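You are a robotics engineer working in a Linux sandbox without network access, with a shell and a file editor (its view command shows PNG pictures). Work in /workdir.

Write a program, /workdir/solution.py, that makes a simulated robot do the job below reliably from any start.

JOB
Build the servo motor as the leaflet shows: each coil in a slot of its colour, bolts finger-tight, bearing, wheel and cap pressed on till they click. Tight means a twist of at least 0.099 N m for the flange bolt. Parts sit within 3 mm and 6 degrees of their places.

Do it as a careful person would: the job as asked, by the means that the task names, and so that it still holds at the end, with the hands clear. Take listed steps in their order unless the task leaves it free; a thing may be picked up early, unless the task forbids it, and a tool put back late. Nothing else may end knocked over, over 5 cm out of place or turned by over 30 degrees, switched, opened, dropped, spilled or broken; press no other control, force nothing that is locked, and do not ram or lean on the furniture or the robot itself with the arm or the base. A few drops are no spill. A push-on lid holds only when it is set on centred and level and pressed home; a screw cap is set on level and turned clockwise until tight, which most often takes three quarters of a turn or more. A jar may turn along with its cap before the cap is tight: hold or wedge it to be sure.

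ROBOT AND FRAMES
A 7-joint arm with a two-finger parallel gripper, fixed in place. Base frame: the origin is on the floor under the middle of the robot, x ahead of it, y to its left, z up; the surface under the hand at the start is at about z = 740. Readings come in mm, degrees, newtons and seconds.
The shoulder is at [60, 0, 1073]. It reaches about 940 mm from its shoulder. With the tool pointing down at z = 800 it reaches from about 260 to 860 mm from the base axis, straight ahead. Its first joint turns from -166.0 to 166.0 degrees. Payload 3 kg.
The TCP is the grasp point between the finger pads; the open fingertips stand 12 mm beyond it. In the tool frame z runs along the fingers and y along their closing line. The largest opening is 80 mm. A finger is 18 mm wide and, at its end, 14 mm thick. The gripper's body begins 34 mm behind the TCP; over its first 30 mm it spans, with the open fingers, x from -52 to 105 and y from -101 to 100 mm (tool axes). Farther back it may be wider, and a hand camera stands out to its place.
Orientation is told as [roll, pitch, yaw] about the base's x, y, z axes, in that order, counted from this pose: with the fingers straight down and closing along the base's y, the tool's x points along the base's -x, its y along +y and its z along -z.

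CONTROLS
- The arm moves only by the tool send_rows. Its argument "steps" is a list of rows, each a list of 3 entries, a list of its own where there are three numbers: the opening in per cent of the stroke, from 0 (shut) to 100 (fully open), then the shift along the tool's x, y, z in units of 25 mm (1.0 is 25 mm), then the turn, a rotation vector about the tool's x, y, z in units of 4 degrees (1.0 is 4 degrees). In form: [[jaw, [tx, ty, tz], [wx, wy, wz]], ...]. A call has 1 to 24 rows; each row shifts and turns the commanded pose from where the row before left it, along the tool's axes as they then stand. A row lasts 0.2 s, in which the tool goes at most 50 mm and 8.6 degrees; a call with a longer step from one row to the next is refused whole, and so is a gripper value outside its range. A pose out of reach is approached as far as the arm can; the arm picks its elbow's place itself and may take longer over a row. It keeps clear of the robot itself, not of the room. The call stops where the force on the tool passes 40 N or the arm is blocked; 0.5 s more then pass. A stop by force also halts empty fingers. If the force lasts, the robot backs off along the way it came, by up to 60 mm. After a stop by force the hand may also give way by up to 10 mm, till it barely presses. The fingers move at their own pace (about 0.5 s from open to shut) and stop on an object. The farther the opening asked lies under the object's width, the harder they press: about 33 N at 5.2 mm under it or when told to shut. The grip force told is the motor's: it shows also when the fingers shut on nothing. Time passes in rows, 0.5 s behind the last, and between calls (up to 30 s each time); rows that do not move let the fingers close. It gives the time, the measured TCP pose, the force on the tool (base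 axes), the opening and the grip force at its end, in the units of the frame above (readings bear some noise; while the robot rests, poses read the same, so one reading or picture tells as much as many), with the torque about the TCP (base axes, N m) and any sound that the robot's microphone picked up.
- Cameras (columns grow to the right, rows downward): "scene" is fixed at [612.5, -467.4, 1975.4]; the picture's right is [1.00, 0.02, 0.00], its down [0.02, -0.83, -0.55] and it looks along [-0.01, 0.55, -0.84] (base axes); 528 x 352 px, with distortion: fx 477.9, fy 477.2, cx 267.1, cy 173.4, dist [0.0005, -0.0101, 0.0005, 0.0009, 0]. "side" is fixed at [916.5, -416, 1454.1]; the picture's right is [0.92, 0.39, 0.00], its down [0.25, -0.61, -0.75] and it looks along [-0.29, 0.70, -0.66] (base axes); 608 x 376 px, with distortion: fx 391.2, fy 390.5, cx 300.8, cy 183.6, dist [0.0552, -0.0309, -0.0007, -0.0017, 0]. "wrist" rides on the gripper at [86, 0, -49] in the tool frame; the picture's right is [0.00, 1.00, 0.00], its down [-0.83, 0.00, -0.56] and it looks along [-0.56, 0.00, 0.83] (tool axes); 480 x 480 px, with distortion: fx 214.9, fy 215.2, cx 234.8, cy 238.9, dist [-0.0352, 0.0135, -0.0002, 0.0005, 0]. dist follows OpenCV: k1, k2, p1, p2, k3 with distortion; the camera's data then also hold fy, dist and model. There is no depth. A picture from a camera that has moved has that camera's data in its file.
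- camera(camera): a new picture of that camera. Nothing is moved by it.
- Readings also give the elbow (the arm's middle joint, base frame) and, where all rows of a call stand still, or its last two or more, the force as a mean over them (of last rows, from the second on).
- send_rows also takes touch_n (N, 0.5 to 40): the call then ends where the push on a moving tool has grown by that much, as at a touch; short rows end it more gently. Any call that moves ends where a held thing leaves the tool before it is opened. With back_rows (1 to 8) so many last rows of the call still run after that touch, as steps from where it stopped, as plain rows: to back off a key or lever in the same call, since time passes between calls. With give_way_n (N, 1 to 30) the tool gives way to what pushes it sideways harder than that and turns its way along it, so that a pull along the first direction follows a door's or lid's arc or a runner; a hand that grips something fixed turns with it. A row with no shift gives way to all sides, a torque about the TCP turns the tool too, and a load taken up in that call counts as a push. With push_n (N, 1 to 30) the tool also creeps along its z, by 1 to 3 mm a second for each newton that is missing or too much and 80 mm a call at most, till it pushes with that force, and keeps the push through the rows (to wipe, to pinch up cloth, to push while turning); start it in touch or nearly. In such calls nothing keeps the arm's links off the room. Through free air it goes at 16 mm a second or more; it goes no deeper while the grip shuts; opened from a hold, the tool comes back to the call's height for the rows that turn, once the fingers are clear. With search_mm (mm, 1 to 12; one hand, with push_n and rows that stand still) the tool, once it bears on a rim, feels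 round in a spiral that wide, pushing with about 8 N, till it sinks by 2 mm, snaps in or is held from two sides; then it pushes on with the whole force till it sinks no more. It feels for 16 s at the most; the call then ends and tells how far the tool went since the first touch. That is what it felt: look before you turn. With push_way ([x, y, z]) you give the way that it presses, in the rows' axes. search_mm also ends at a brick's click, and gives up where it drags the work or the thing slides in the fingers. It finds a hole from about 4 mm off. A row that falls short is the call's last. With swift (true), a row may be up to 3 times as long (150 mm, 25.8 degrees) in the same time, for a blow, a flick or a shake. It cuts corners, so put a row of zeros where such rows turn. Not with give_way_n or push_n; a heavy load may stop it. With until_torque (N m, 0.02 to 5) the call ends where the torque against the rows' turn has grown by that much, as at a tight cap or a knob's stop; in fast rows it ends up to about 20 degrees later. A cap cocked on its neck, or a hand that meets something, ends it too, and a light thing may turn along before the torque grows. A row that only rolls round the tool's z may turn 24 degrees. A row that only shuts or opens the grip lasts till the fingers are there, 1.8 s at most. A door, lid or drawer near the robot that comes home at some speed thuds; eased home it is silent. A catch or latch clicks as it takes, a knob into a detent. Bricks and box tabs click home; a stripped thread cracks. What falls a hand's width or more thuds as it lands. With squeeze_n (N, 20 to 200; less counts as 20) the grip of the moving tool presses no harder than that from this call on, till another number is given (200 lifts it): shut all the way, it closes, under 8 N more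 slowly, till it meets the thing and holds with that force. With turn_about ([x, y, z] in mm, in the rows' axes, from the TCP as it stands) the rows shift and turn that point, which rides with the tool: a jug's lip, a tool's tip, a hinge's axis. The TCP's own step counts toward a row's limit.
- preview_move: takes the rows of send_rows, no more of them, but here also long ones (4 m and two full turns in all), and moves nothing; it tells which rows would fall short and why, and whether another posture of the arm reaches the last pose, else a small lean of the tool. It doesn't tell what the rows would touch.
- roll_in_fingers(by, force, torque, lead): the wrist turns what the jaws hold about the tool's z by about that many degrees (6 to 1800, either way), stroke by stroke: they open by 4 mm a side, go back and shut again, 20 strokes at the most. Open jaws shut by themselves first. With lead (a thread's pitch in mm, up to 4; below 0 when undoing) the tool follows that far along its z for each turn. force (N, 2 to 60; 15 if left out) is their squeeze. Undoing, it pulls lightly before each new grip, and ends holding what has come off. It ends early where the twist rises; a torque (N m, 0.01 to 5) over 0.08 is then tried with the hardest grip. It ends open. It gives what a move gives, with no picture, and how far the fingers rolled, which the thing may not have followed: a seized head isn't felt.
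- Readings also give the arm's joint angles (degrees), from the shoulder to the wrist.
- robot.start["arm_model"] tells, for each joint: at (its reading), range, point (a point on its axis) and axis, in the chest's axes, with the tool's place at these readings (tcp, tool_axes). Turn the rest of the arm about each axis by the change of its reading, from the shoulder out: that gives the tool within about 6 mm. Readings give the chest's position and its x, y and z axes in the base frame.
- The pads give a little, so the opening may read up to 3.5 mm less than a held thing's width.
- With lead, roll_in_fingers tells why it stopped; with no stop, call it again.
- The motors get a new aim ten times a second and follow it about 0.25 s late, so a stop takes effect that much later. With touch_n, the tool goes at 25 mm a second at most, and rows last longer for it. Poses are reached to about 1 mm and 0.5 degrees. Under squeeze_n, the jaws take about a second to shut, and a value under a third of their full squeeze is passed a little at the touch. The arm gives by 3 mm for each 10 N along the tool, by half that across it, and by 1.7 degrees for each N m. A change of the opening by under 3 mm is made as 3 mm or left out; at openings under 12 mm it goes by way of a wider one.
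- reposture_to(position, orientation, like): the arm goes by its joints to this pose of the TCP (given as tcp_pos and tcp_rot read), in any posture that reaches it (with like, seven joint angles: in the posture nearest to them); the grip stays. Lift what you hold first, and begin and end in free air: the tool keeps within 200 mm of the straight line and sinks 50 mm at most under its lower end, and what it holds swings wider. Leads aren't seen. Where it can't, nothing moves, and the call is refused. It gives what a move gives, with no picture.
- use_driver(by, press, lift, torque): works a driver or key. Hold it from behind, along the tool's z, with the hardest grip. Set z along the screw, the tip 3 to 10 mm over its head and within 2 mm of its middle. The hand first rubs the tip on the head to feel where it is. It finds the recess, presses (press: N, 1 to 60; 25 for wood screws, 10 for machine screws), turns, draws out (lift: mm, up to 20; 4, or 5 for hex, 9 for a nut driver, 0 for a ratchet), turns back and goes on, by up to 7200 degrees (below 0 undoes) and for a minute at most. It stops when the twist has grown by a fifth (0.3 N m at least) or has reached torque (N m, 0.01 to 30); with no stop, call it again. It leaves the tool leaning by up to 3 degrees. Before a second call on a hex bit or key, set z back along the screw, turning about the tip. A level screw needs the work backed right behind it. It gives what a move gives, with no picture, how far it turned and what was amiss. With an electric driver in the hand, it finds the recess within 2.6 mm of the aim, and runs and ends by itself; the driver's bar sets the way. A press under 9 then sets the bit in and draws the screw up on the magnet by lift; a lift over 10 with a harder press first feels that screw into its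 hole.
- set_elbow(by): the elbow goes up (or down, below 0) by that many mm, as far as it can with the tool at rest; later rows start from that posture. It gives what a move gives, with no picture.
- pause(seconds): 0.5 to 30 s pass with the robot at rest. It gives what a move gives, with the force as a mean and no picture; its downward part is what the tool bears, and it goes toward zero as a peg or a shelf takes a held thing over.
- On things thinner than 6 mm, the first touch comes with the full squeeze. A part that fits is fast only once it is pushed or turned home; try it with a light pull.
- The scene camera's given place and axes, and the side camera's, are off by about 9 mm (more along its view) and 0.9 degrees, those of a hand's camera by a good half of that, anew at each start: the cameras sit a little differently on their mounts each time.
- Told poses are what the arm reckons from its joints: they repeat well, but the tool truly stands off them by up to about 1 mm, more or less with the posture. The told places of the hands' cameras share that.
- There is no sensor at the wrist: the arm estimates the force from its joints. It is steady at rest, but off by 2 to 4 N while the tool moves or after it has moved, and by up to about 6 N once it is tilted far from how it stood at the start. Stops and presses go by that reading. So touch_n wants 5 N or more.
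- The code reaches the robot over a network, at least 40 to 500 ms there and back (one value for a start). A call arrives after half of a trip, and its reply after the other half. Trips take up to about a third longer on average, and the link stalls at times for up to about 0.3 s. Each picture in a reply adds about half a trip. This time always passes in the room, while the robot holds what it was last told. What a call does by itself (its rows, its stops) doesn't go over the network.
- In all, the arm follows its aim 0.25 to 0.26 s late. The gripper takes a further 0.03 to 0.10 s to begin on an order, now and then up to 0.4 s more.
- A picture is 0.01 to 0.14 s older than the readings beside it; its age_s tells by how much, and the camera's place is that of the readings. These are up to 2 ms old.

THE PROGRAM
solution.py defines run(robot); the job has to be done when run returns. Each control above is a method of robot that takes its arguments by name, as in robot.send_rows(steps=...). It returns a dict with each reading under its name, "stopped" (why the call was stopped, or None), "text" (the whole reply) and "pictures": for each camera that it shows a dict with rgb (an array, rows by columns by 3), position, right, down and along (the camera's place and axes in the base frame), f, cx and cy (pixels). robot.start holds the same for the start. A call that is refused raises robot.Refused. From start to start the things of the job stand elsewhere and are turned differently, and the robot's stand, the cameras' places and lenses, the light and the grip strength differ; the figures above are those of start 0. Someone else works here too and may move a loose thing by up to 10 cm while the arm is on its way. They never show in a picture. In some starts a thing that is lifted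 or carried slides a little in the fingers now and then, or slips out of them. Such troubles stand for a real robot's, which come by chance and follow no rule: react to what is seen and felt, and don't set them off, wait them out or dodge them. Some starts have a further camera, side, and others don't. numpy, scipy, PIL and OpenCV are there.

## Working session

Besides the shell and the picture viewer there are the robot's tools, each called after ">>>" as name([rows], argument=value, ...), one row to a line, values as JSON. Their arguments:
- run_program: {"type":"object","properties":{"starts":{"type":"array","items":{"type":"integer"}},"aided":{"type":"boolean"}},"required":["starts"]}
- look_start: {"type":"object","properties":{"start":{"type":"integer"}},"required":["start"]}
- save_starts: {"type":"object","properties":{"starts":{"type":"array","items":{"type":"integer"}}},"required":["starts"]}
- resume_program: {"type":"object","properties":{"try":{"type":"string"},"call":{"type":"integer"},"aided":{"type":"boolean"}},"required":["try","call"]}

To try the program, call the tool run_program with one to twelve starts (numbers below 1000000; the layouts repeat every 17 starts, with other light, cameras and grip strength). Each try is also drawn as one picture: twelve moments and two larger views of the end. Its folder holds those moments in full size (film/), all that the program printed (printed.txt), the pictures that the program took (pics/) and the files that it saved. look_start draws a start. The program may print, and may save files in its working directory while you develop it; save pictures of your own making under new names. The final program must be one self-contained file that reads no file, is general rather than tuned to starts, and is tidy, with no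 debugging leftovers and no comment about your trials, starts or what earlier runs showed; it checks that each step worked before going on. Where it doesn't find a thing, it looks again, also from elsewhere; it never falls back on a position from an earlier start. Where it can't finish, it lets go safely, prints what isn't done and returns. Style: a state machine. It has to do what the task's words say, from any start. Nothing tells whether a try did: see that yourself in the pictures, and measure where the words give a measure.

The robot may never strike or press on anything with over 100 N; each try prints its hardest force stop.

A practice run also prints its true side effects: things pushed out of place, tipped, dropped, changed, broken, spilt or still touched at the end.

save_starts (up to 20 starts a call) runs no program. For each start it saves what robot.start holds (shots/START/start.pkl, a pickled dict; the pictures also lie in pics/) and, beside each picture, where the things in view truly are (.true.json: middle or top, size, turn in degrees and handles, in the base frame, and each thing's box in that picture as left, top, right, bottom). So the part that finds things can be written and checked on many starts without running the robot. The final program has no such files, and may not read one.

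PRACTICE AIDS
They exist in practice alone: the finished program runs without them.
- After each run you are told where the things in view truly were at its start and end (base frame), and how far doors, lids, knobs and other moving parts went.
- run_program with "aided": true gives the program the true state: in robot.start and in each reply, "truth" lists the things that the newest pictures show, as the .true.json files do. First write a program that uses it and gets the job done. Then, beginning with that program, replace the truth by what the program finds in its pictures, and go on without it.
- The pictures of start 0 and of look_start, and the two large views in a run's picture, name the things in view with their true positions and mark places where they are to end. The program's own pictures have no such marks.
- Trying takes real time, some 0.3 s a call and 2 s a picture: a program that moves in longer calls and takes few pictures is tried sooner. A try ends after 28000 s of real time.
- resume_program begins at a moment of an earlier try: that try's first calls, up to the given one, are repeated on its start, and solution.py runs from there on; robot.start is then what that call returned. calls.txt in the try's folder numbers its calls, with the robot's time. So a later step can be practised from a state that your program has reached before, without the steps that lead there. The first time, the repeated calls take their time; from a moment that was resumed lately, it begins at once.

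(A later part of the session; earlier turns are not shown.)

View /workdir/runs/012_start13/film.png

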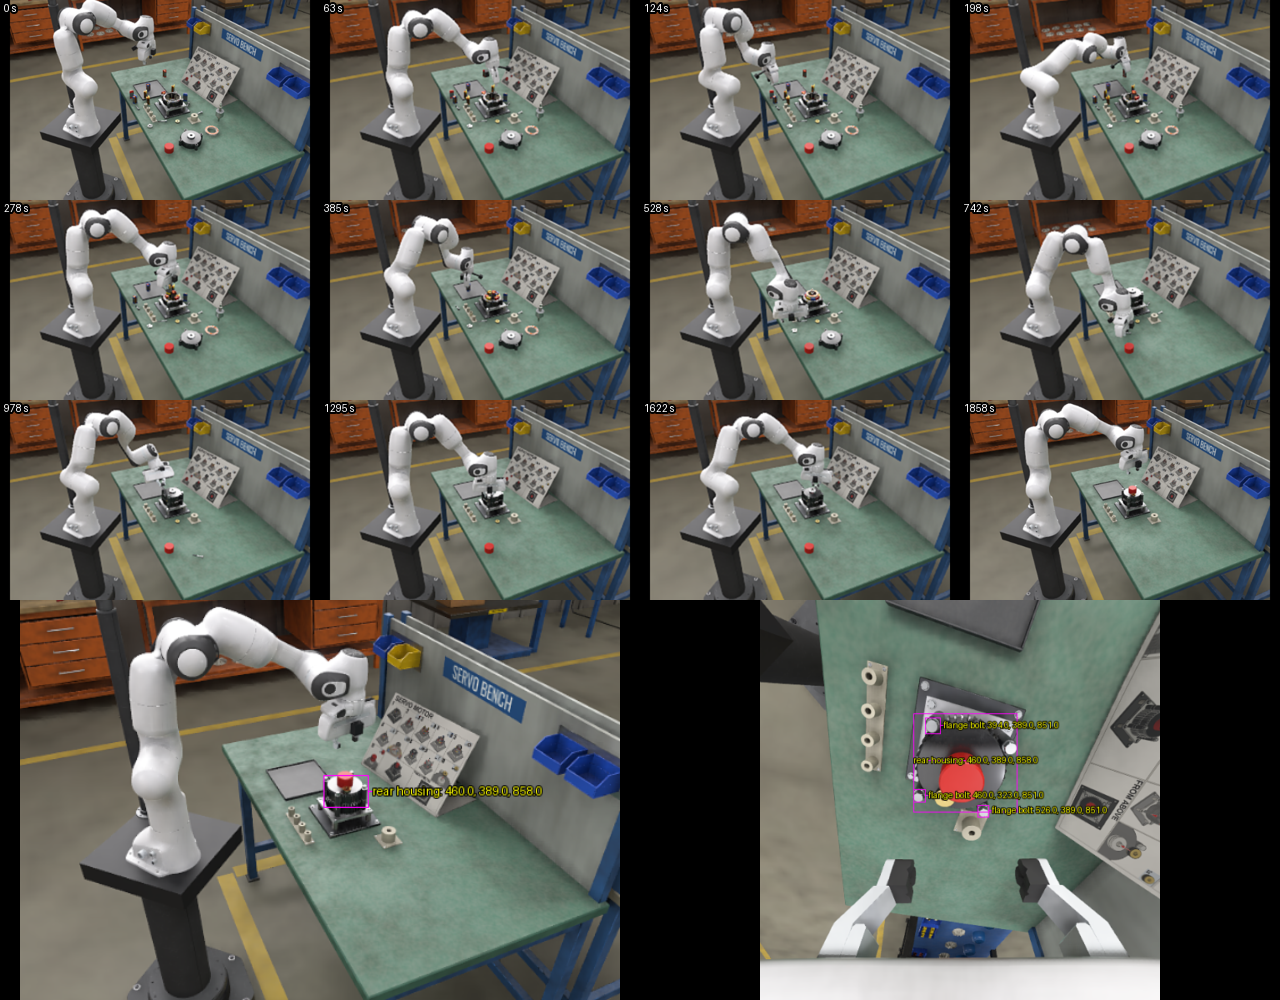

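```bash
cd /workdir; for s in 14 15; do echo == $s; awk '/INSPECT.*wheel/{f=1} f' runs/012_start$s/log.txt | awk '/^INSERT/{g=1} /^RELEASE/{g=0} g||/inhand|checked|plan|goal/' | sed 's/ real[0-9]* cpu[0-9]*//; s/; the commanded.*//' | cut -c1-230; done
```

```text
== 14
   plan home=True w28 grip0.4 pick2.4/10 open44 place4.2/10 [459.4 388.5 883. ]
   inhand [ 1.  -0.1 -1. ] [-0.3 -1.   0. ] s0.82 [308.7 211.1 805. ] tilt1.1
   inhand [-0.2  0.2  0.1] [ 0.3  0.3 -0. ] s0.74 [459.8 388.3 926.2] tilt0.6
   goal [459.4 388.5 883. ] sight [-0.   0.4  0. ]
INSERT [175] wheel [459.8 388.3 926.2] yaw-164.8 tilt0.6 s0.77
   #466 t1774 send3  [458.9 389.  921.2] F [-1.7  1.1  0.3] w 26.6 
   #467 t1775 send2  [457.4 388.9 915.6] F [-0.6 -0.1  0.1] w 26.6 
   #468 t1777 send7 {'touch_n': 7.0} [459.2 388.7 903.4] F [ 0.3 -0.7  1.5] w 26.6 stopped in row 6: the force on the tool changed by as much as was asked
   #469 t1779 send8 {'push_n': 26} [460.1 389.1 897.9] F [-3.  -4.4 27.1] w 26.7 heard: snap
   #470 t1780 send2  [460.  388.9 897.9] F [1.8 0.6 8.7] w 26.7 
   #471 t1782 send2  [459.9 389.  898. ] F [ 2.8 -0.3  5. ] w 26.7 
   #472 t1783 send2  [459.8 389.  898. ] F [1.6 2.3 2.9] w 26.7 
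   checked (array([457.6, 387.8, 889.4]), 1.6) tilt0.0 yaw-165.2 s0.86
   plan home=True w54 grip0.0 pick0.5/3 open70 place0.7/0 [459.4 388.5 868.5]
   inhand [-0.2  0.3 -0.8] [-0.8 -2.  -0. ] s0.62 [643.8 111.9 814.8] tilt4.8
   inhand [ 0.2 -0.  -0.1] [-0.5 -0.1 -0. ] s0.76 [460.5 388.8 939.9] tilt0.6
   goal [459.4 388.5 868.5] sight [0.1 0.4 0. ]
INSERT [184] cap [460.5 388.8 939.9] yaw-165.0 tilt0.6 s0.69
   #488 t1808 send3  [459.5 388.9 929. ] F [-0.6  1.5  0. ] w 51.4 
   #489 t1809 send2  [459.7 389.2 922.9] F [-0.4  0.2  0.8] w 51.4 
   #490 t1811 send8 {'touch_n': 7.0} [460.  389.1 906.7] F [0.3 1.2 1.7] w 51.4 stopped in row 3: the force on the tool changed by as much as was asked
   #491 t1814 send8 {'push_n': 28} [462.2 389.3 895.2] F [-0.5 -6.8 26.4] w 51.4 
   #492 t1830 send8 {'push_n': 28, 'search_mm': 3} [461.6 387.3 894.6] F [-7.2 -5.3  7.8] w 51.4 the tool went since the first touch: [-0.5, -1.9, -0.4]
   #493 t1847 send8 {'push_n': 28, 'search_mm': 5} [460.7 386.4 894.4] F [-4.   1.2  9.6] w 51.4 the tool went since the first touch: [-0.9, -0.8, -0.4]
   #494 t1849 send2  [460.7 386.4 894.5] F [-2.7  2.   4.2] w 51.4 
   #495 t1851 send6  [460.7 385.  942.8] F [-1.4  0.   0. ] w 51.4 
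CARRY [185] cap [460.8 385.7 936.5] yaw-172.5 tilt8.0 s0.69
   #496 t1852 send3  [459.8 388.6 945.7] F [-1.   0.1  0.2] w 51.4 
   pic 126 
   inhand [ 0.  -0.2 -2.8] [  1.  -17.7   0.4] s0.91 [459.5 388.5 942.2] tilt18.0
   #498 t1854 send5  [458.9 388.9 942.2] F [-0.3 -0.4  0.8] w 51.4 
   pic 127 
   inhand [ 0.2  0.1 -0. ] [-0.3  0.1 -0.1] s0.92 [459.8 389.2 938.9] tilt0.4
   goal [459.4 388.5 868.5] sight [0.2 0.8 0. ]
INSERT [186] cap [459.8 389.2 938.9] yaw-150.2 tilt0.4 s0.69
   #500 t1856 send3  [458.3 388.8 926.4] F [-1.  -1.   0.4] w 51.4 
   #501 t1857 send2  [458.6 388.8 920.2] F [-0.7  0.1  0. ] w 51.4 
   #502 t1859 send8 {'touch_n': 7.0} [459.1 388.4 902.9] F [-0.6  0.4 -0.7] w 51.4 stopped in row 3: the force on the tool changed by as much as was asked
   #503 t1862 send8 {'push_n': 28} [457.5 387.8 887.8] F [-10.3  -9.8  28.3] w 51.4 heard: snap
   #504 t1863 send2  [457.6 387.8 887.7] F [-7.4 -4.9 10.3] w 51.4 
   #505 t1864 send2  [457.6 387.8 887.7] F [-5.5 -3.4  3.9] w 51.4 
   #506 t1866 send2  [457.6 387.8 887.7] F [-7.6 -3.6  2.7] w 51.4 
   checked (array([459.6, 388.5, 886.2]), 2.2) tilt0.0 yaw-150.0 s0.85
== 15
   plan home=True w28 grip0.0 pick0.7/0 open44 place4.0/0 [530.6 318.5 883. ]
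   inhand [-0.   0.  -0.2] [-0.4 -0.9 -0. ] s0.73 [507.   83.8 804.3] tilt1.0
   inhand [-0.  -0.1 -0.1] [ 0.2 -0.2  0. ] s0.86 [531.  318.5 926.5] tilt0.5
   goal [530.6 318.5 883. ] sight [ 0.1 -0.3  0. ]
INSERT [187] wheel [531.  318.5 926.5] yaw135.0 tilt0.5 s0.75
   #500 t2091 send3  [530.4 318.4 919.5] F [-1.8  1.1  1.6] w 27.0 
   #501 t2093 send2  [530.5 317.4 914.6] F [-2.3  1.3  0.3] w 27.0 
   #502 t2095 send7 {'touch_n': 7.0} [530.3 318.5 902.1] F [-2.4  1.4  1.2] w 27.0 stopped in row 5: the force on the tool changed by as much as was asked
   #503 t2098 send8 {'push_n': 26} [530.5 318.7 896.7] F [-8.9 -2.4 24.5] w 27.0 heard: snap
   #504 t2099 send2  [530.5 318.7 896.7] F [-4.3 -0.1 11. ] w 27.0 
   #505 t2101 send2  [530.4 318.7 896.7] F [-2.5  1.3  4.8] w 27.0 
   #506 t2102 send2  [530.4 318.7 896.7] F [-1.9  2.1  1.9] w 27.0 
   checked (array([529.9, 319.5, 889.3]), 2.3) tilt0.0 yaw135.5 s0.86
   plan home=True w54 grip0.0 pick0.6/3 open70 place0.7/0 [530.6 318.5 868.5]
   inhand [-3.  -0.   0.5] [-0.3 -2.8  0. ] s0.92 [693.8 -59.5 814.6] tilt2.7
   inhand [-0.1 -0.   0. ] [-0.1  0.1 -0. ] s0.87 [530.1 318.1 939.5] tilt0.3
   goal [530.6 318.5 868.5] sight [-0.7 -0.2  0. ]
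INSERT [196] cap [530.1 318.1 939.5] yaw-29.9 tilt0.3 s0.55
   #525 t2146 send3  [528.1 319.6 930.1] F [-2.6  0.   0.4] w 51.4 
   #526 t2147 send2  [528.2 319.5 924.9] F [-2.6  2.4  0. ] w 51.4 
   #527 t2150 send8 {'touch_n': 7.0} [527.4 319.9 907.3] F [-2.9  0.8  0.7] w 51.4 stopped in row 3: the force on the tool changed by as much as was asked
   #528 t2152 send8 {'push_n': 28} [530.  318.5 892.3] F [-2.4 -4.  27.1] w 51.4 heard: snap
   #529 t2154 send2  [530.  318.5 892.3] F [-0.6 -2.1 11.1] w 51.4 
   #530 t2155 send2  [530.  318.6 892.3] F [ 1.6 -0.8  4.8] w 51.4 
   #531 t2157 send2  [530.  318.6 892.3] F [ 2.2 -0.3  2.7] w 51.4 
   checked (array([530.1, 318.4, 885.5]), 0.9) tilt0.0 yaw-29.7 s0.79
```

```bash
cd /workdir; cat od.py ed.py; cat src/d_models.py src/j_grips.py
```

```text
"offline helpers for the real modules"
import sys,time,pickle,json,os; sys.path.insert(0,'/workdir')
from lib import *
from dev import sheet
np.set_printoptions(suppress=True,linewidth=200,precision=2)
def survey(s,run='009'):
    L=pickle.load(open(f'/workdir/runs/{run}_start{s}/log.pkl','rb'))
    V=[View(p,p['tool'],p['w']) for p in L['views']]
    for v,p in zip(V,L['views']): v.tag=p['tag'];v.mount(CAMERA_MOUNT)
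    f=f'/workdir/runs/{run}_start{s}/cal.pkl'
    if not os.path.exists(f): pickle.dump(calibrate(V),open(f,'wb'))
    M,P=pickle.load(open(f,'rb'))
    for v in V: v.mount(M)
    T={}
    for p in L['views']:
        for t in p['truth'] or []: T[(t['name'],tuple(np.round(np.array(t['centre'])/3)))]=t
    return V,M,P,list(T.values()),L['start']
def ortho(V,c,z,half,st,yaw=0,g=10):
    a,b=np.meshgrid(np.arange(-half,half,st),np.arange(half,-half,-st))
    P=np.array([c[0],c[1],TABLE+z])+a[...,None]*heading(yaw)+b[...,None]*heading(yaw+90);S=0;W=1e-9
    for v in V:
        u,d=v.project(P);w=sample(v.clear,u)*(d>20)*(np.maximum(v.eye[2]-P[...,2],0)/length(v.eye-P)**2)**4;w=w*1e10
        S=S+w[...,None]*cv2.remap(v.rgb,u.astype(np.float32),None,cv2.INTER_CUBIC);W=W+w
    from meas import grid as gr
    return gr((S/W[...,None]).astype(np.uint8)[:,:,::-1].copy(),half,st,g)
def draw(v,things,c=None,rad=50,size=400,others=()):
    if c is None: s=size/480;M=np.array([[s,0,0],[0,s,0.]])
    else:
        u,d=v.project(np.array(c,float));s=size/2/(215*rad/length(c-v.eye));M=np.array([[s,0,size/2-s*u[0]],[0,s,size/2-s*u[1]]])
    im=cv2.warpAffine(np.ascontiguousarray((v.rgb*(.6+.4*v.clear[...,None])).astype(np.uint8)[:,:,::-1]),M,(size,size),flags=cv2.INTER_CUBIC)
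    for t in things:
        p,_,o=t.model.contours(carry(inverse(t.pose),v.eye[None])[0]);ok=v.sees(carry(t.pose,p+.3*o),[t,*others])
        for u in v.project(carry(t.pose,p[ok]))[0]@M[:,:2].T+M[:,2]:
            if abs(u).max()<2000: cv2.circle(im,(int(u[0]*16),int(u[1]*16)),12 if c is not None else 2,(255,0,255),-1,cv2.LINE_AA,4)
    return np.ascontiguousarray(im[::-1,::-1])
NAMES={'red coil':'red coil','yellow coil':'yellow coil','blue coil':'blue coil','rotor':'servo rotor','busbar ring':'busbar ring','rear housing':'rear housing','bearing':'sealed bearing','bolt':'flange bolt'}
def terr(t,T):
    c=[x for x in T if x['name']==NAMES.get(t.model.name)]
    if not c: return None,None
    x=min(c,key=lambda x:length(t.middle-x['centre']));return t.middle-x['centre'],x
import lib
MODELS={m.name:m for m in [HOUSING,LEAFLET,TRAY,RACK,POST,STAND,REAR,CAP,RING,ROTOR,BEARING,WHEEL,BOLT,*COILS.values()]}
def world(s): return [Thing(MODELS[n],p,score=c) for n,p,c in pickle.load(open(f'/tmp/w{s}.pkl','rb'))]
def oldviews(run='003_start0',f='ba.pkl'):
    V=[]
    for p in pickle.load(open(f'/workdir/runs/{run}/{f}','rb')):
        v=View(p,p['R'] is not None and pose(p['R'],p['tcp']),p.get('w',80));cam=v.camera;v.mount(inverse(v.tool)@cam);v.tag=p['tag'];V.append(v)
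    return V
def lying(m,c,az,tilt=95):
    R=turn(Z,az+180)@turn(Y,180-tilt);return shift(np.array(c,float))@R@shift(-m.middle)
class Run:
    def __init__(s,name):
        s.D=pickle.load(open(f'/workdir/runs/{name}/log.pkl','rb'));s.S=s.D['states'];s.P=s.D['pics'];s.start=s.D['start']
    def view(s,i,mount=None):
        p=dict(s.P[i]);p['rgb']=cv2.imdecode(p['rgb'],1);v=View(p,p['tool'],p['w']);v.mount(s.S[-1]['mount'] if mount is None else mount);v.i=i;return v
    def views(s,*states,mount=None): return [s.view(i,mount) for i,p in enumerate(s.P) if p['state'] in states]
    def bench(s,k):
        B=Bench(np.array([60,0,TABLE]))
        for n in ('fixed','loose','fitted'): setattr(B,n,[Thing(MODELS[m],p,score=c) for m,p,c in s.S[k][n]])
        return B
    def part(s,k,B=None):
        m,p=s.S[k]['part']
        if B is None: return Thing(MODELS[m],p)
        t=min((t for t in B.things() if t.model.name==m),key=lambda t:length(t.pose[:3,3]-p[:3,3]));return t
def sub(f,*pairs):
    p='/workdir/src/'+f;s=open(p).read()
    for a,b in zip(pairs[::2],pairs[1::2]):
        assert a in s,(f,a);s=s.replace(a,b)
    open(p,'w').write(s)
def between(f,a,b,new):
    p='/workdir/src/'+f;s=open(p).read();i=s.index(a);j=s.index(b,i+1) if b else len(s)
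    open(p,'w').write(s[:i]+new+s[j:])


# --------------------------------------------------------------------------------------------------------- the things

LUG_RADIUS = 65.7
LUG_PLACES = LUG_RADIUS * heading(np.arange(45, 360, 90))


def coil_model(colour):
    pieces = [wedge(-7.5, 4, 8, 12.3, 3, 53, COPPER), wedge(4, 10.5, 13.2, 15.5, 45, 61, colour)]
    pieces += [wedge(-10.5, -7.5, 8.3, 9.1, *span) for span in ((0, 10, colour), (10, 45, MIRROR), (45, 56, colour))]
    pieces += [wedge(4, 10.5, 13.2, 15.5, *span) for span in ((0, 10, colour), (10, 45, MIRROR))]
    return Model(COLOUR_NAMES[colour] + ' coil', pieces, 360, 2.0)


COILS = {colour: coil_model(colour) for colour in COLOUR_NAMES}
RING = Model('busbar ring', [Round(40.5, 0, 13.5, LOOSE, 27)], 0, 3.0)
ROTOR = Model('rotor', [Round(6, 0, 46, GREY), Round(25, 46, 81, GREY), Round(8, 81, 108, GREY),
                        Round(6, 108, 127, GREY), Round(4, 127, 141, GREY)], 0, 2.5, shiny=True)
BEARING = Model('bearing', [Round(16, 0, 10, GREY, 13), Round(13, 0, 9.9, DARK, 9, rims=''), Round(9, 0, 10, GREY, 6)],
                0, 1.8, shiny=True)
REAR = Model('rear housing', [Round(56.3, 0, 37, GREY, rims='t'), Round(62, 0, 30, GREY, 50, rims=''),
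                              Round(22, 37, 52, GREY, 6.5)]
             + [Round(9, 0, 37, GREY, 4.5, at) for at in LUG_PLACES], 90, 3.0)
BOLT = Model('bolt', [Round(3.7, 0, 22, LOOSE), Round(3.7, 22, 47, LOOSE), Round(7.8, 47, 49, LOOSE),
                      Round(6.8, 49, 57, LOOSE)], 0, 1.5)
WHEEL = Model('wheel', [Round(14, 0, 9, LOOSE, 4)], 0, 1.8)
CAP = Model('cap', [Round(27, 0, 32, RED, rims='b'), Round(25.8, 32, 34, RED, rims='t')], 0, 3.0)

HOUSING = Model('housing', [block(-90, 90, -90, 90, 0, 9, GREY), block(-70, 70, -70, 70, 39, 49, GREY),
                            Round(53.5, 49, 95, GREY, 51, rims='t'), Round(58, 49, 91, GREY, 53, rims=''),
                            Round(62.3, 49, 83, GREY, 57, rims=''), Round(25.5, 49, 60, GREY, 16.5, rims='t'),
                            Round(16.5, 39, 49.5, GREY, 7, rims='t')]
                + [Round(9, 49, 91, GREY, 3.6, at, 't') for at in LUG_PLACES]
                + [Round(7, 9, 54, GREY, at=at, rims='') for at in grid([-60, 60], [-60, 60])]
                + [Round(7, 9, 15, GREY, at=at, rims='t') for at in grid([-80, 80], [-80, 80])], 90, 4.0)
TRAY = Model('tray', [block(-107, 107, -99.5, 99.5, 0, 3.5, GREY, 'b')]
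             + [block(*wall, 0, 11.5, GREY, 't') for wall in ((-107, 107, -99.5, -97), (-107, 107, 97, 99.5),
                                                            (-107, -104.5, -99, 99), (104.5, 107, -99, 99))], 180, 5.0)
RACK = Model('rack', [block(-92, 92, -16, 16, 0, 3, CREAM)], 180, 4.0)
POST = Model('rack post', [Round(11, 0, 29.5, CREAM, 4.2, rims='t')], 0, 2.5)
STAND = Model('rotor stand', [block(-34, 34, -34, 34, 0, 3, CREAM), Round(22, 3, 39, CREAM, 6.75, rims='t')], 90, 3.0)
LEAFLET = Model('leaflet', [Prism([(0, 0), (1, 0), (156, 270), (155, 270)], 0, 420, CREAM),
                            Prism([(4, 0), (200, 0), (158, 268)], 0, 420, MIRROR, rims='')], 360, 7.0)


# -------------------------------------------------------------------------------------------------- ways to hold things

Grip = namedtuple('Grip', 'pose width cost final')
"""The tool's pose in a model's axes and the width between the pads. A final grip will do for fitting the part."""


def dip(tilt):
    """How far the fingers of a tilted tool reach below its grasp point."""
    return FINGERTIP * abs(np.cos(np.radians(tilt))) + 9 * abs(np.sin(np.radians(tilt)))


def pinch(frame, width, tilt, x, z, cost, final=False, flips=(0,)):
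    """Grips that close along a frame's y. They come down its z, or from its x side by so much tilt."""
    return [Grip(frame @ shift(x, 0, z) @ turn(Y, tilt) @ DOWN @ turn(Z, flip), width, cost, final) for flip in flips]


def top_grips(width, level, frames=(np.eye(4),), limit=45, cost=0.0):
    """Grips from above whose fingertips end at a level."""
    return [grip for frame in frames for tilt in (0, 10, -10, 20, -20, 30, -30, 40, -40, 50, -50)
            for grip in pinch(frame, width, tilt, 0, level + dip(tilt), cost + (tilt / 15) ** 2, abs(tilt) <= limit)]


def side_grips(width, levels, tilts, beyond, frames=(np.eye(4),), cost=0.0, final=False):
    """Grips from the side whose fingertips reach so far beyond the frame's z axis."""
    return [grip for frame in frames for level in levels for tilt in tilts for i, depth in enumerate(beyond)
            for grip in pinch(frame, width, tilt, dip(90 - tilt) - depth, level, cost + 2 * i, final, (0, 180))]


def coil_grips():
    radial, across = [turn(Z, 90), turn(Z, -90)], [shift(6, 0, 0), shift(6, 0, 0) @ turn(Z, 180)]
    lengthwise = [shift(2, 0, 29) @ turn(X, side) @ turn(Y, spin) for side in (90, -90) for spin in (0, 180)]
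    return (top_grips(21, 46, radial, limit=20) + top_grips(21, 49, radial, limit=0, cost=4)
            + side_grips(21, (46, 30), (40, 50, 60, 75, 90, 110, 130, 155, 180), (6, 2, 0, -2), radial, cost=8)
            + top_grips(30, 44, across, limit=-1, cost=16)
            + side_grips(30, (46, 30), (35, 50, 70, 90, 130), (8, 4), across, cost=20)
            + side_grips(61, (0,), (45, 67, 90, 113, 135), (6,), lengthwise, cost=22))


def bolt_grips():
    """Best is the shank held aslant, with the fingers just clear of the flange and of the bench."""
    lying = inverse(resting(BOLT, (1, 0, 0.08))) @ turn(Z, np.array([90, -90]))
    out = (side_grips(8, (34, 24), (75, 90, 110, 130), (4, 2.5, 1), cost=7)
           + side_grips(15, (55,), (45, 65, 90, 115), (5, 3), cost=14)
           + top_grips(57, 1.3, lying, limit=-1, cost=9) + top_grips(57, 4, lying, limit=-1, cost=15))
    for tilt in (40, 47, 55, 63):
        sine, cosine = np.sin(np.radians(tilt)), np.cos(np.radians(tilt))
        for cost, depth in enumerate((5, 3.5, 2)):
            x = dip(90 - tilt) - depth
            level = 45.5 - (9 + (7 - x) * cosine) / sine
            out += pinch(np.eye(4), 8, tilt, x, level, 2 * cost + ((tilt - 47) / 12) ** 2, True, (0, 180))
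    return out


@functools.lru_cache(maxsize=None)
def grips_for(model):
    if model in COILS.values():
        grips = coil_grips()
    else:
        grips = {RING: top_grips(13.5, 5, [shift(0, 33.75, 0), shift(0, -33.75, 0)], limit=30),
                 ROTOR: top_grips(12, 110) + side_grips(50, (62, 68), (45, 52, 60, 75, 90), (9,), cost=8),
                 BEARING: top_grips(32, 2.5), WHEEL: top_grips(28, 2.5), BOLT: bolt_grips(),
                 REAR: top_grips(44, 40, turn(Z, np.arange(0, 90, 15))),
                 CAP: top_grips(54, 12) + side_grips(54, (20,), (45, 60, 90, 120, 135, 180), (9,), cost=12)}[model]
    return [grip for grip in grips if model.distance(carry(grip.pose, PALM_POINTS)).min() > 3]


HEAD_GRIP = Grip(shift(0, 0, 62) @ DOWN, 14, 0, True)


def skews_for(model, final):
    """By how much the hand may lean across its pads and twist about the upright, for them to set the thing straight."""
    if model in COILS.values():
        return grid((0, 6, -6, 12, -12), (0,) if final else (0, 15, -15))
    if model is BOLT:
        return grid((0,), (0, 15, -15) + (() if final else (30, -30, 45, -45)))
    return np.zeros((1, 2))
```

```bash
cd /workdir; grep -v "^   #\|^   pic\|^CHOOSE\|^PREPARE\|^APPROACH\|^CARRY\|^CHECK\|^RELEASE" runs/012_start16/log.txt | sed 's/ real[0-9]* cpu[0-9]*//' | cut -c1-150 > /tmp/l16.txt; wc -l /tmp/l16.txt; grep -n "SKIP\|TROUBLE\|RECOVER\|SEARCH\|PUT_BACK\|home=False" /tmp/l16.txt | cut -c1-140 | head -70; grep -A1 "^STUDY" runs/012_start16/log.txt | head -1; grep "^   rear\|^   cap" runs/012_start16/log.txt | head -1
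```

```text
317 /tmp/l16.txt
6:   plan home=False w21 grip10.0 pick22.6/49 open43 place2.5/40 [660. 104. 740.]
75:   plan home=False w21 grip0.4 pick14.7/16 open49 place0.6/10 [660.  -8. 740.]
104:   plan home=False w21 grip10.0 pick6.7/21 open41 place1.3/26 [-51.5 682.7 757.8]
113:   plan home=False w21 grip10.0 pick4.2/23 open39 place1.3/26 [-51.5 682.7 757.8]
122:   plan home=False w21 grip10.0 pick10.2/30 open41 place4.6/60 [596.  72. 740.]
124:   plan home=False w21 grip10.0 pick6.0/23 open33 place1.3/26 [-51.5 682.7 757.8]
132:   plan home=False w21 grip10.0 pick1.8/22 open37 place1.3/26 [-51.5 682.7 757.8]
134:   plan home=False w21 grip10.0 pick6.5/20 open41 place1.3/26 [-51.5 682.7 757.8]
142:   plan home=False w21 grip10.0 pick10.0/30 open41 place4.6/60 [596.  72. 740.]
144:   plan home=False w21 grip10.0 pick6.2/23 open33 place1.3/26 [-51.5 682.7 757.8]
152:   plan home=False w21 grip10.0 pick6.1/24 open33 place1.3/26 [-51.5 682.7 757.8]
161:   plan home=False w21 grip10.0 pick1.2/8 open37 place0.8/16 [574.   93.1 757.8]
163:   plan home=False w21 grip10.0 pick6.0/24 open33 place1.3/26 [-51.5 682.7 757.8]
171:   plan home=False w21 grip10.0 pick10.4/48 open41 place2.5/40 [596.  72. 740.]
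173:   plan home=False w21 grip10.0 pick9.1/20 open41 place1.3/26 [-51.5 682.7 757.8]
181:   plan home=False w21 grip10.0 pick8.8/21 open41 place1.3/26 [-51.5 682.7 757.8]
188:SKIP
215:   plan home=False w8 grip1.8 pick4.5/22 open24 place1.1/22 [581.8  47.4 744. ]
236:SKIP
242:  TROUBLE ['    ~~~~~~~~~~~~~~~^^', '  File "solution.py", line 1513, in watch_load']
243:RECOVER [231] rear housing [789.8 277.2 826.4] yaw112.9 tilt0.2 s0.63
244:SEARCH [232]
279:   plan home=False w57 grip16.8 pick12.9/20 open80 place1.0/20 [631.6 104.  744. ]
282:SEARCH [265]
STUDY [1] real784 cpu81
   rear housing[789. 278. 766.]t0s0.63 cap[580. 216. 757.]t0s0.56 busbar ring[450. 334. 747.]t0s0.78 rotor[599. 421. 811.]t0s0.59 red coil[431. 587. 770.]t0s0.65 red coil[180. 361. 750.]t90s0.64 red coil[137. 408. 770.]t0s0.57 yellow coil[327. 348. 771.]t0s0.66 yellow coil[258. 503. 770.]t0s0.61 yellow coil[358. 662. 770.]t0s0.61 blue coil[332. 558. 770.]t0s0.57 blue coil[ 39. 715. 770.]t0s0.52 blue coil[166. 804. 750.]t90s0.55 bearing[379. 237. 745.]t0s0.60 wheel[612. 279. 745.]t0s0.78 bolt[508. 429. 745.]t85s0.51 bolt[506. 542. 745.]t85s0.51 bolt[302. 234. 745.]t85s0.48 bolt[ 92. 462. 745.]t85s0.46 housing[389. 460. 788.]t0s0.63 [(np.int64(10), np.int64(2)), (np.int64(50), np.int64(0)), (np.int64(90), np.int64(1))]
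```

```bash
cd /workdir; cat src/k_plan.py
```

```text
# ----------------------------------------------------------------------------------------------------------- planning

STEEPEST = 64.0
STAND_OFF = 75.0
TRAVEL_GAP = 25.0
Stop = namedtuple('Stop', 'pose joints opening cost')
"""A pose of the tool, a posture that reaches it, the opening that fits in there, and how awkward it is."""
Plan = namedtuple('Plan', 'grip pick goal place cost')


def squared(hold, grip):
    """A thing's pose in the tool once the pads have centred it and laid it flat against them."""
    grasp = hold @ grip.pose
    lean = np.cross(grasp[:3, 1], Y)
    about = grasp[:3, 3]
    return shift(about * [1, 0, 1]) @ turn(unit(lean), angle_between(grasp[:3, 1], Y)) @ shift(-about) @ hold


class Planner:
    """Finds grips, viewpoints and ways for the arm that keep clear of the things on the bench."""

    def __init__(self, kinematics):
        self.kinematics = kinematics

    def link_gaps(self, joints, things, floor=TABLE):
        tools, points, _ = self.kinematics.forward(joints)
        forearm = points[:, 3:4] + np.linspace(0, 1, 6)[:, None] * (points[:, 4:5] - points[:, 3:4])
        balls = np.concatenate([carry(tools, WRIST_BALLS[:, :3]), forearm], 1)
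        distances = np.minimum(gaps(balls, things, 110.0), balls[..., 2] - floor)
        return (distances - np.r_[WRIST_BALLS[:, 3], [FOREARM_RADIUS] * 6]).min(1)

    @staticmethod
    def crowding(poses, openings, things, spare):
        """How tight it is around the hand; endless where it has not even so much room to spare."""
        fingers, out = carry(poses, finger_points(openings)), np.full(len(poses), np.inf)
        finger_gap = gaps(fingers, things, 12.0 + spare).min(1) - spare
        free = (finger_gap > 0.6) & (fingers[..., 2].min(1) > TABLE + 0.9 + spare)
        palm = carry(poses[free], PALM_POINTS)
        palm_gap = np.minimum(gaps(palm, things, 25.0 + spare), palm[..., 2] - TABLE).min(1) - spare
        out[free] = np.where(palm_gap > 3, 6 * np.exp(-finger_gap[free] / 2.5) + 12 * np.exp(-palm_gap / 6), np.inf)
        return out

    def appraise(self, poses, openings, things, spare=0.0, corridor=True):
        """How awkward poses of the tool are, with their ways in and out, and postures for them."""
        kinematics, openings = self.kinematics, np.broadcast_to(openings, len(poses))
        slant, joints = angle_between(poses[:, :3, 2], -Z), np.zeros((len(poses), 7))
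        cost = np.where(slant < STEEPEST - 10 * min(spare, 0), (slant / 30) ** 2, np.inf)
        ways = [poses] + [poses @ shift(0, 0, -back) for back in (25, 55) * corridor]
        for i, way in enumerate(ways + [shift(30 * Z) @ poses] * corridor):
            left = np.flatnonzero(np.isfinite(cost))
            for some in np.array_split(left, len(left) // 200 + 1):
                cost[some] += self.crowding(way[some], openings[some], things, spare) * (0.2 if i else 1)
        left = np.flatnonzero(np.isfinite(cost))
        if len(left):
            joints[left], reached = kinematics.solve(poses[left])
            slack = kinematics.slack(joints[left])
            for way in [poses @ shift(0, 0, -STAND_OFF), shift(60 * Z) @ poses] * corridor:
                raised, also = kinematics.solve(way[left], joints[left], settle=False, rounds=8)
                reached, slack = reached & also, np.minimum(slack, kinematics.slack(raised))
            room = np.minimum(self.link_gaps(joints[left], things) - spare, 40)
            strain = 6 * np.exp(-slack / 8) + 8 * np.exp(-np.maximum(room, 0) / 10) + kinematics.stretch(joints[left])
            cost[left] += np.where(reached & (slack > 4) & (room > 5) & (strain < 99), strain, np.inf)
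        return cost, joints

    def picks(self, thing, grips, things, skews):
        """For each grip, the best way to come at a thing with it."""
        turns = turns_of(thing.model)[:1 if thing.model.period == 0 and 8 < thing.tilt < 172 else None]
        tools = levelled(thing) @ turns[:, None] @ np.array([grip.pose for grip in grips])
        tools = nudge(tools @ turn(X, skews[:, 0])[:, None, None], 0, skews[:, None, None, 1:] * Z)
        tools, skew = tools.reshape(-1, len(grips), 4, 4), np.repeat(abs(skews).sum(1), len(turns))[:, None]
        widths = [grip.width for grip in grips] / np.cos(np.radians(skew)) + 18 * np.tan(np.radians(skew))
        best = [Stop(None, None, 0, np.inf)] * len(grips)
        for extra, play in ((0, 16), (1.5, 10), (4, 6)):
            extras = np.where(widths + play < 83, extra + 0.4 * skew, np.inf)
            tried, joints = extras < [stop.cost for stop in best], np.zeros((*widths.shape, 7))
            cost = np.where(tried, extras, np.inf)
            more, joints[tried] = self.appraise(tools[tried], (widths + play)[tried], things)
            cost[tried] += more
            for j, i in enumerate(cost.argmin(0)):
                if cost[i, j] < best[j].cost:
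                    best[j] = Stop(tools[i, j], joints[i, j], widths[i, j] + play, cost[i, j])
        return best

    def places(self, grip, goals, extras, things, near=None):
        """The best of the goals to bring a thing to that is held with a grip, and the way to stand there.

        Once the arm is under way, near a given posture, it makes do with a little less room.
        """
        opening = min(grip.width + 6, 80)
        cost, joints = self.appraise(goals @ grip.pose, opening, things, 0.0 if near is None else -0.8)
        cost += extras + (0 if near is None else length(joints - near) / 40)
        i = cost.argmin()
        return goals[i], Stop(goals[i] @ grip.pose, joints[i], opening, cost[i])

    def plan(self, thing, goals, extras, things, final):
        """The best way to take a thing to one of the goals, or None."""
        grips = [grip for grip in grips_for(thing.model) if grip.final or not final]
        picks, best = self.picks(thing, grips, things, skews_for(thing.model, final)), Plan(None, None, None, None, np.inf)
        for grip, pick in sorted(zip(grips, picks), key=lambda pair: pair[0].cost + pair[1].cost):
            if grip.cost + pick.cost < best.cost:
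                goal, place = self.places(grip, goals, extras, things)
                if grip.cost + pick.cost + place.cost < best.cost:
                    best = Plan(grip, pick, goal, place, grip.cost + pick.cost + place.cost)
        return best if best.grip else None

    def viewpoint(self, points, things, screens, near, distance, eyes):
        """A stop from which the camera sees the points, near a posture but not near the given eyes; or None."""
        middle, choices = points.mean(0), grid(np.arange(0, 360, 30), (-30, -12, 8), (distance, distance + 60))
        cameras = (shift(middle) @ turn(Z, choices[:, 0]) @ turn(Y, choices[:, 1]) @ DOWN
                   @ pose(CAMERA_MOUNT[:3, :3], -choices[:, 2:] * CAMERA_MOUNT[:3, 2]))
        poses = cameras @ inverse(CAMERA_MOUNT)
        cost, joints = self.appraise(poses, 80, things, spare=22.0, corridor=False)
        cost += length(joints - near) / 40 + (choices[:, 2] - distance) / 20
        for i in np.flatnonzero(np.isfinite(cost)):
            eye = cameras[i, :3, 3]
            hidden = np.any([thing.cast(eye, unit(points - eye)) < length(points - eye) - 1 for thing in screens], 0)
            cost[i] += 20 * hidden.mean() + sum(12 * ramp(angle_between(eye - middle, other - middle), 42, 15)
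                                                for other in eyes)
        i = cost.argmin()
        return Stop(poses[i], joints[i], 80, cost[i]) if np.isfinite(cost[i]) else None

    def course(self, corners, start, end):
        """Postures and poses, a row apart, on the way by the joints through the corners from one pose to another."""
        steps = np.linspace(0, len(corners) - 1, 120)
        joints = np.transpose([np.interp(steps, np.arange(len(corners)), joint) for joint in np.transpose(corners)])
        poses, share = self.kinematics.forward(joints)[0], steps[:, None] / steps[-1]
        first, last = np.concatenate(difference(poses[0], start)), np.concatenate(difference(poses[-1], end))
        poses = nudge(poses, *np.split(first + share * (last - first), 2, 1))
        move, spin = difference(poses[:-1], poses[1:])
        effort = np.r_[0, np.cumsum(np.maximum(length(move) / 44, length(spin) / 7.4) + 1e-6)]
        marks = np.interp(np.linspace(0, effort[-1], int(effort[-1]) + 2), effort, np.arange(len(effort)))
        before = np.minimum(marks.astype(int), len(move) - 1)
        rest = (marks - before)[:, None]
        return joints[before], nudge(poses[before], rest * move[before], rest * spin[before])

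    def raised(self, joints, height):
        tool = self.kinematics.forward(joints[None])[0]
        out = (tool[0, :3, 3] - self.kinematics.shoulder) * [1, 1, 0]
        goal = shift(height * (Z - 0.5 * unit(out) * ramp(length(out), 550, 750))) @ tool
        return self.kinematics.solve(goal, joints, settle=False, rounds=10)[0][0]

    def route(self, joints, start, stop, opening, load, things):
        """The lowest way to a stop that keeps the hand and its load clear of everything."""
        points = np.concatenate([finger_points(opening)[::3], PALM_POINTS[::2], load])
        best, heights = (-np.inf, None), grid(*[(0, 50, 110, 180, 260)] * 2)
        for up, down in heights[np.argsort(heights.sum(1), kind='stable')]:
            corners = [self.raised(end, height) for end, height in ((joints, up), (stop.joints, down)) if height]
            postures, poses = self.course([joints, *corners, stop.joints], start, stop.pose)
            swept = carry(np.concatenate([poses, nudge(poses[:-1], *np.divide(difference(poses[:-1], poses[1:]), 2))]),
                          points)
            room = np.minimum(gaps(swept, things, 30.0), swept[..., 2] - TABLE - 45).min(1)
            room[:len(poses)] = np.minimum(room[:len(poses)], self.link_gaps(postures, things))
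            wanted = np.min([room[end] - 1 + 0.2 * length(swept - swept[end]).min(1) for end in (0, len(poses) - 1)], 0)
            margin = (room - np.minimum(wanted, TRAVEL_GAP)).min()
            best = max(best, (margin, (postures, poses)), key=lambda option: option[0])
            if margin >= 0:
                break
        return best[1]
```

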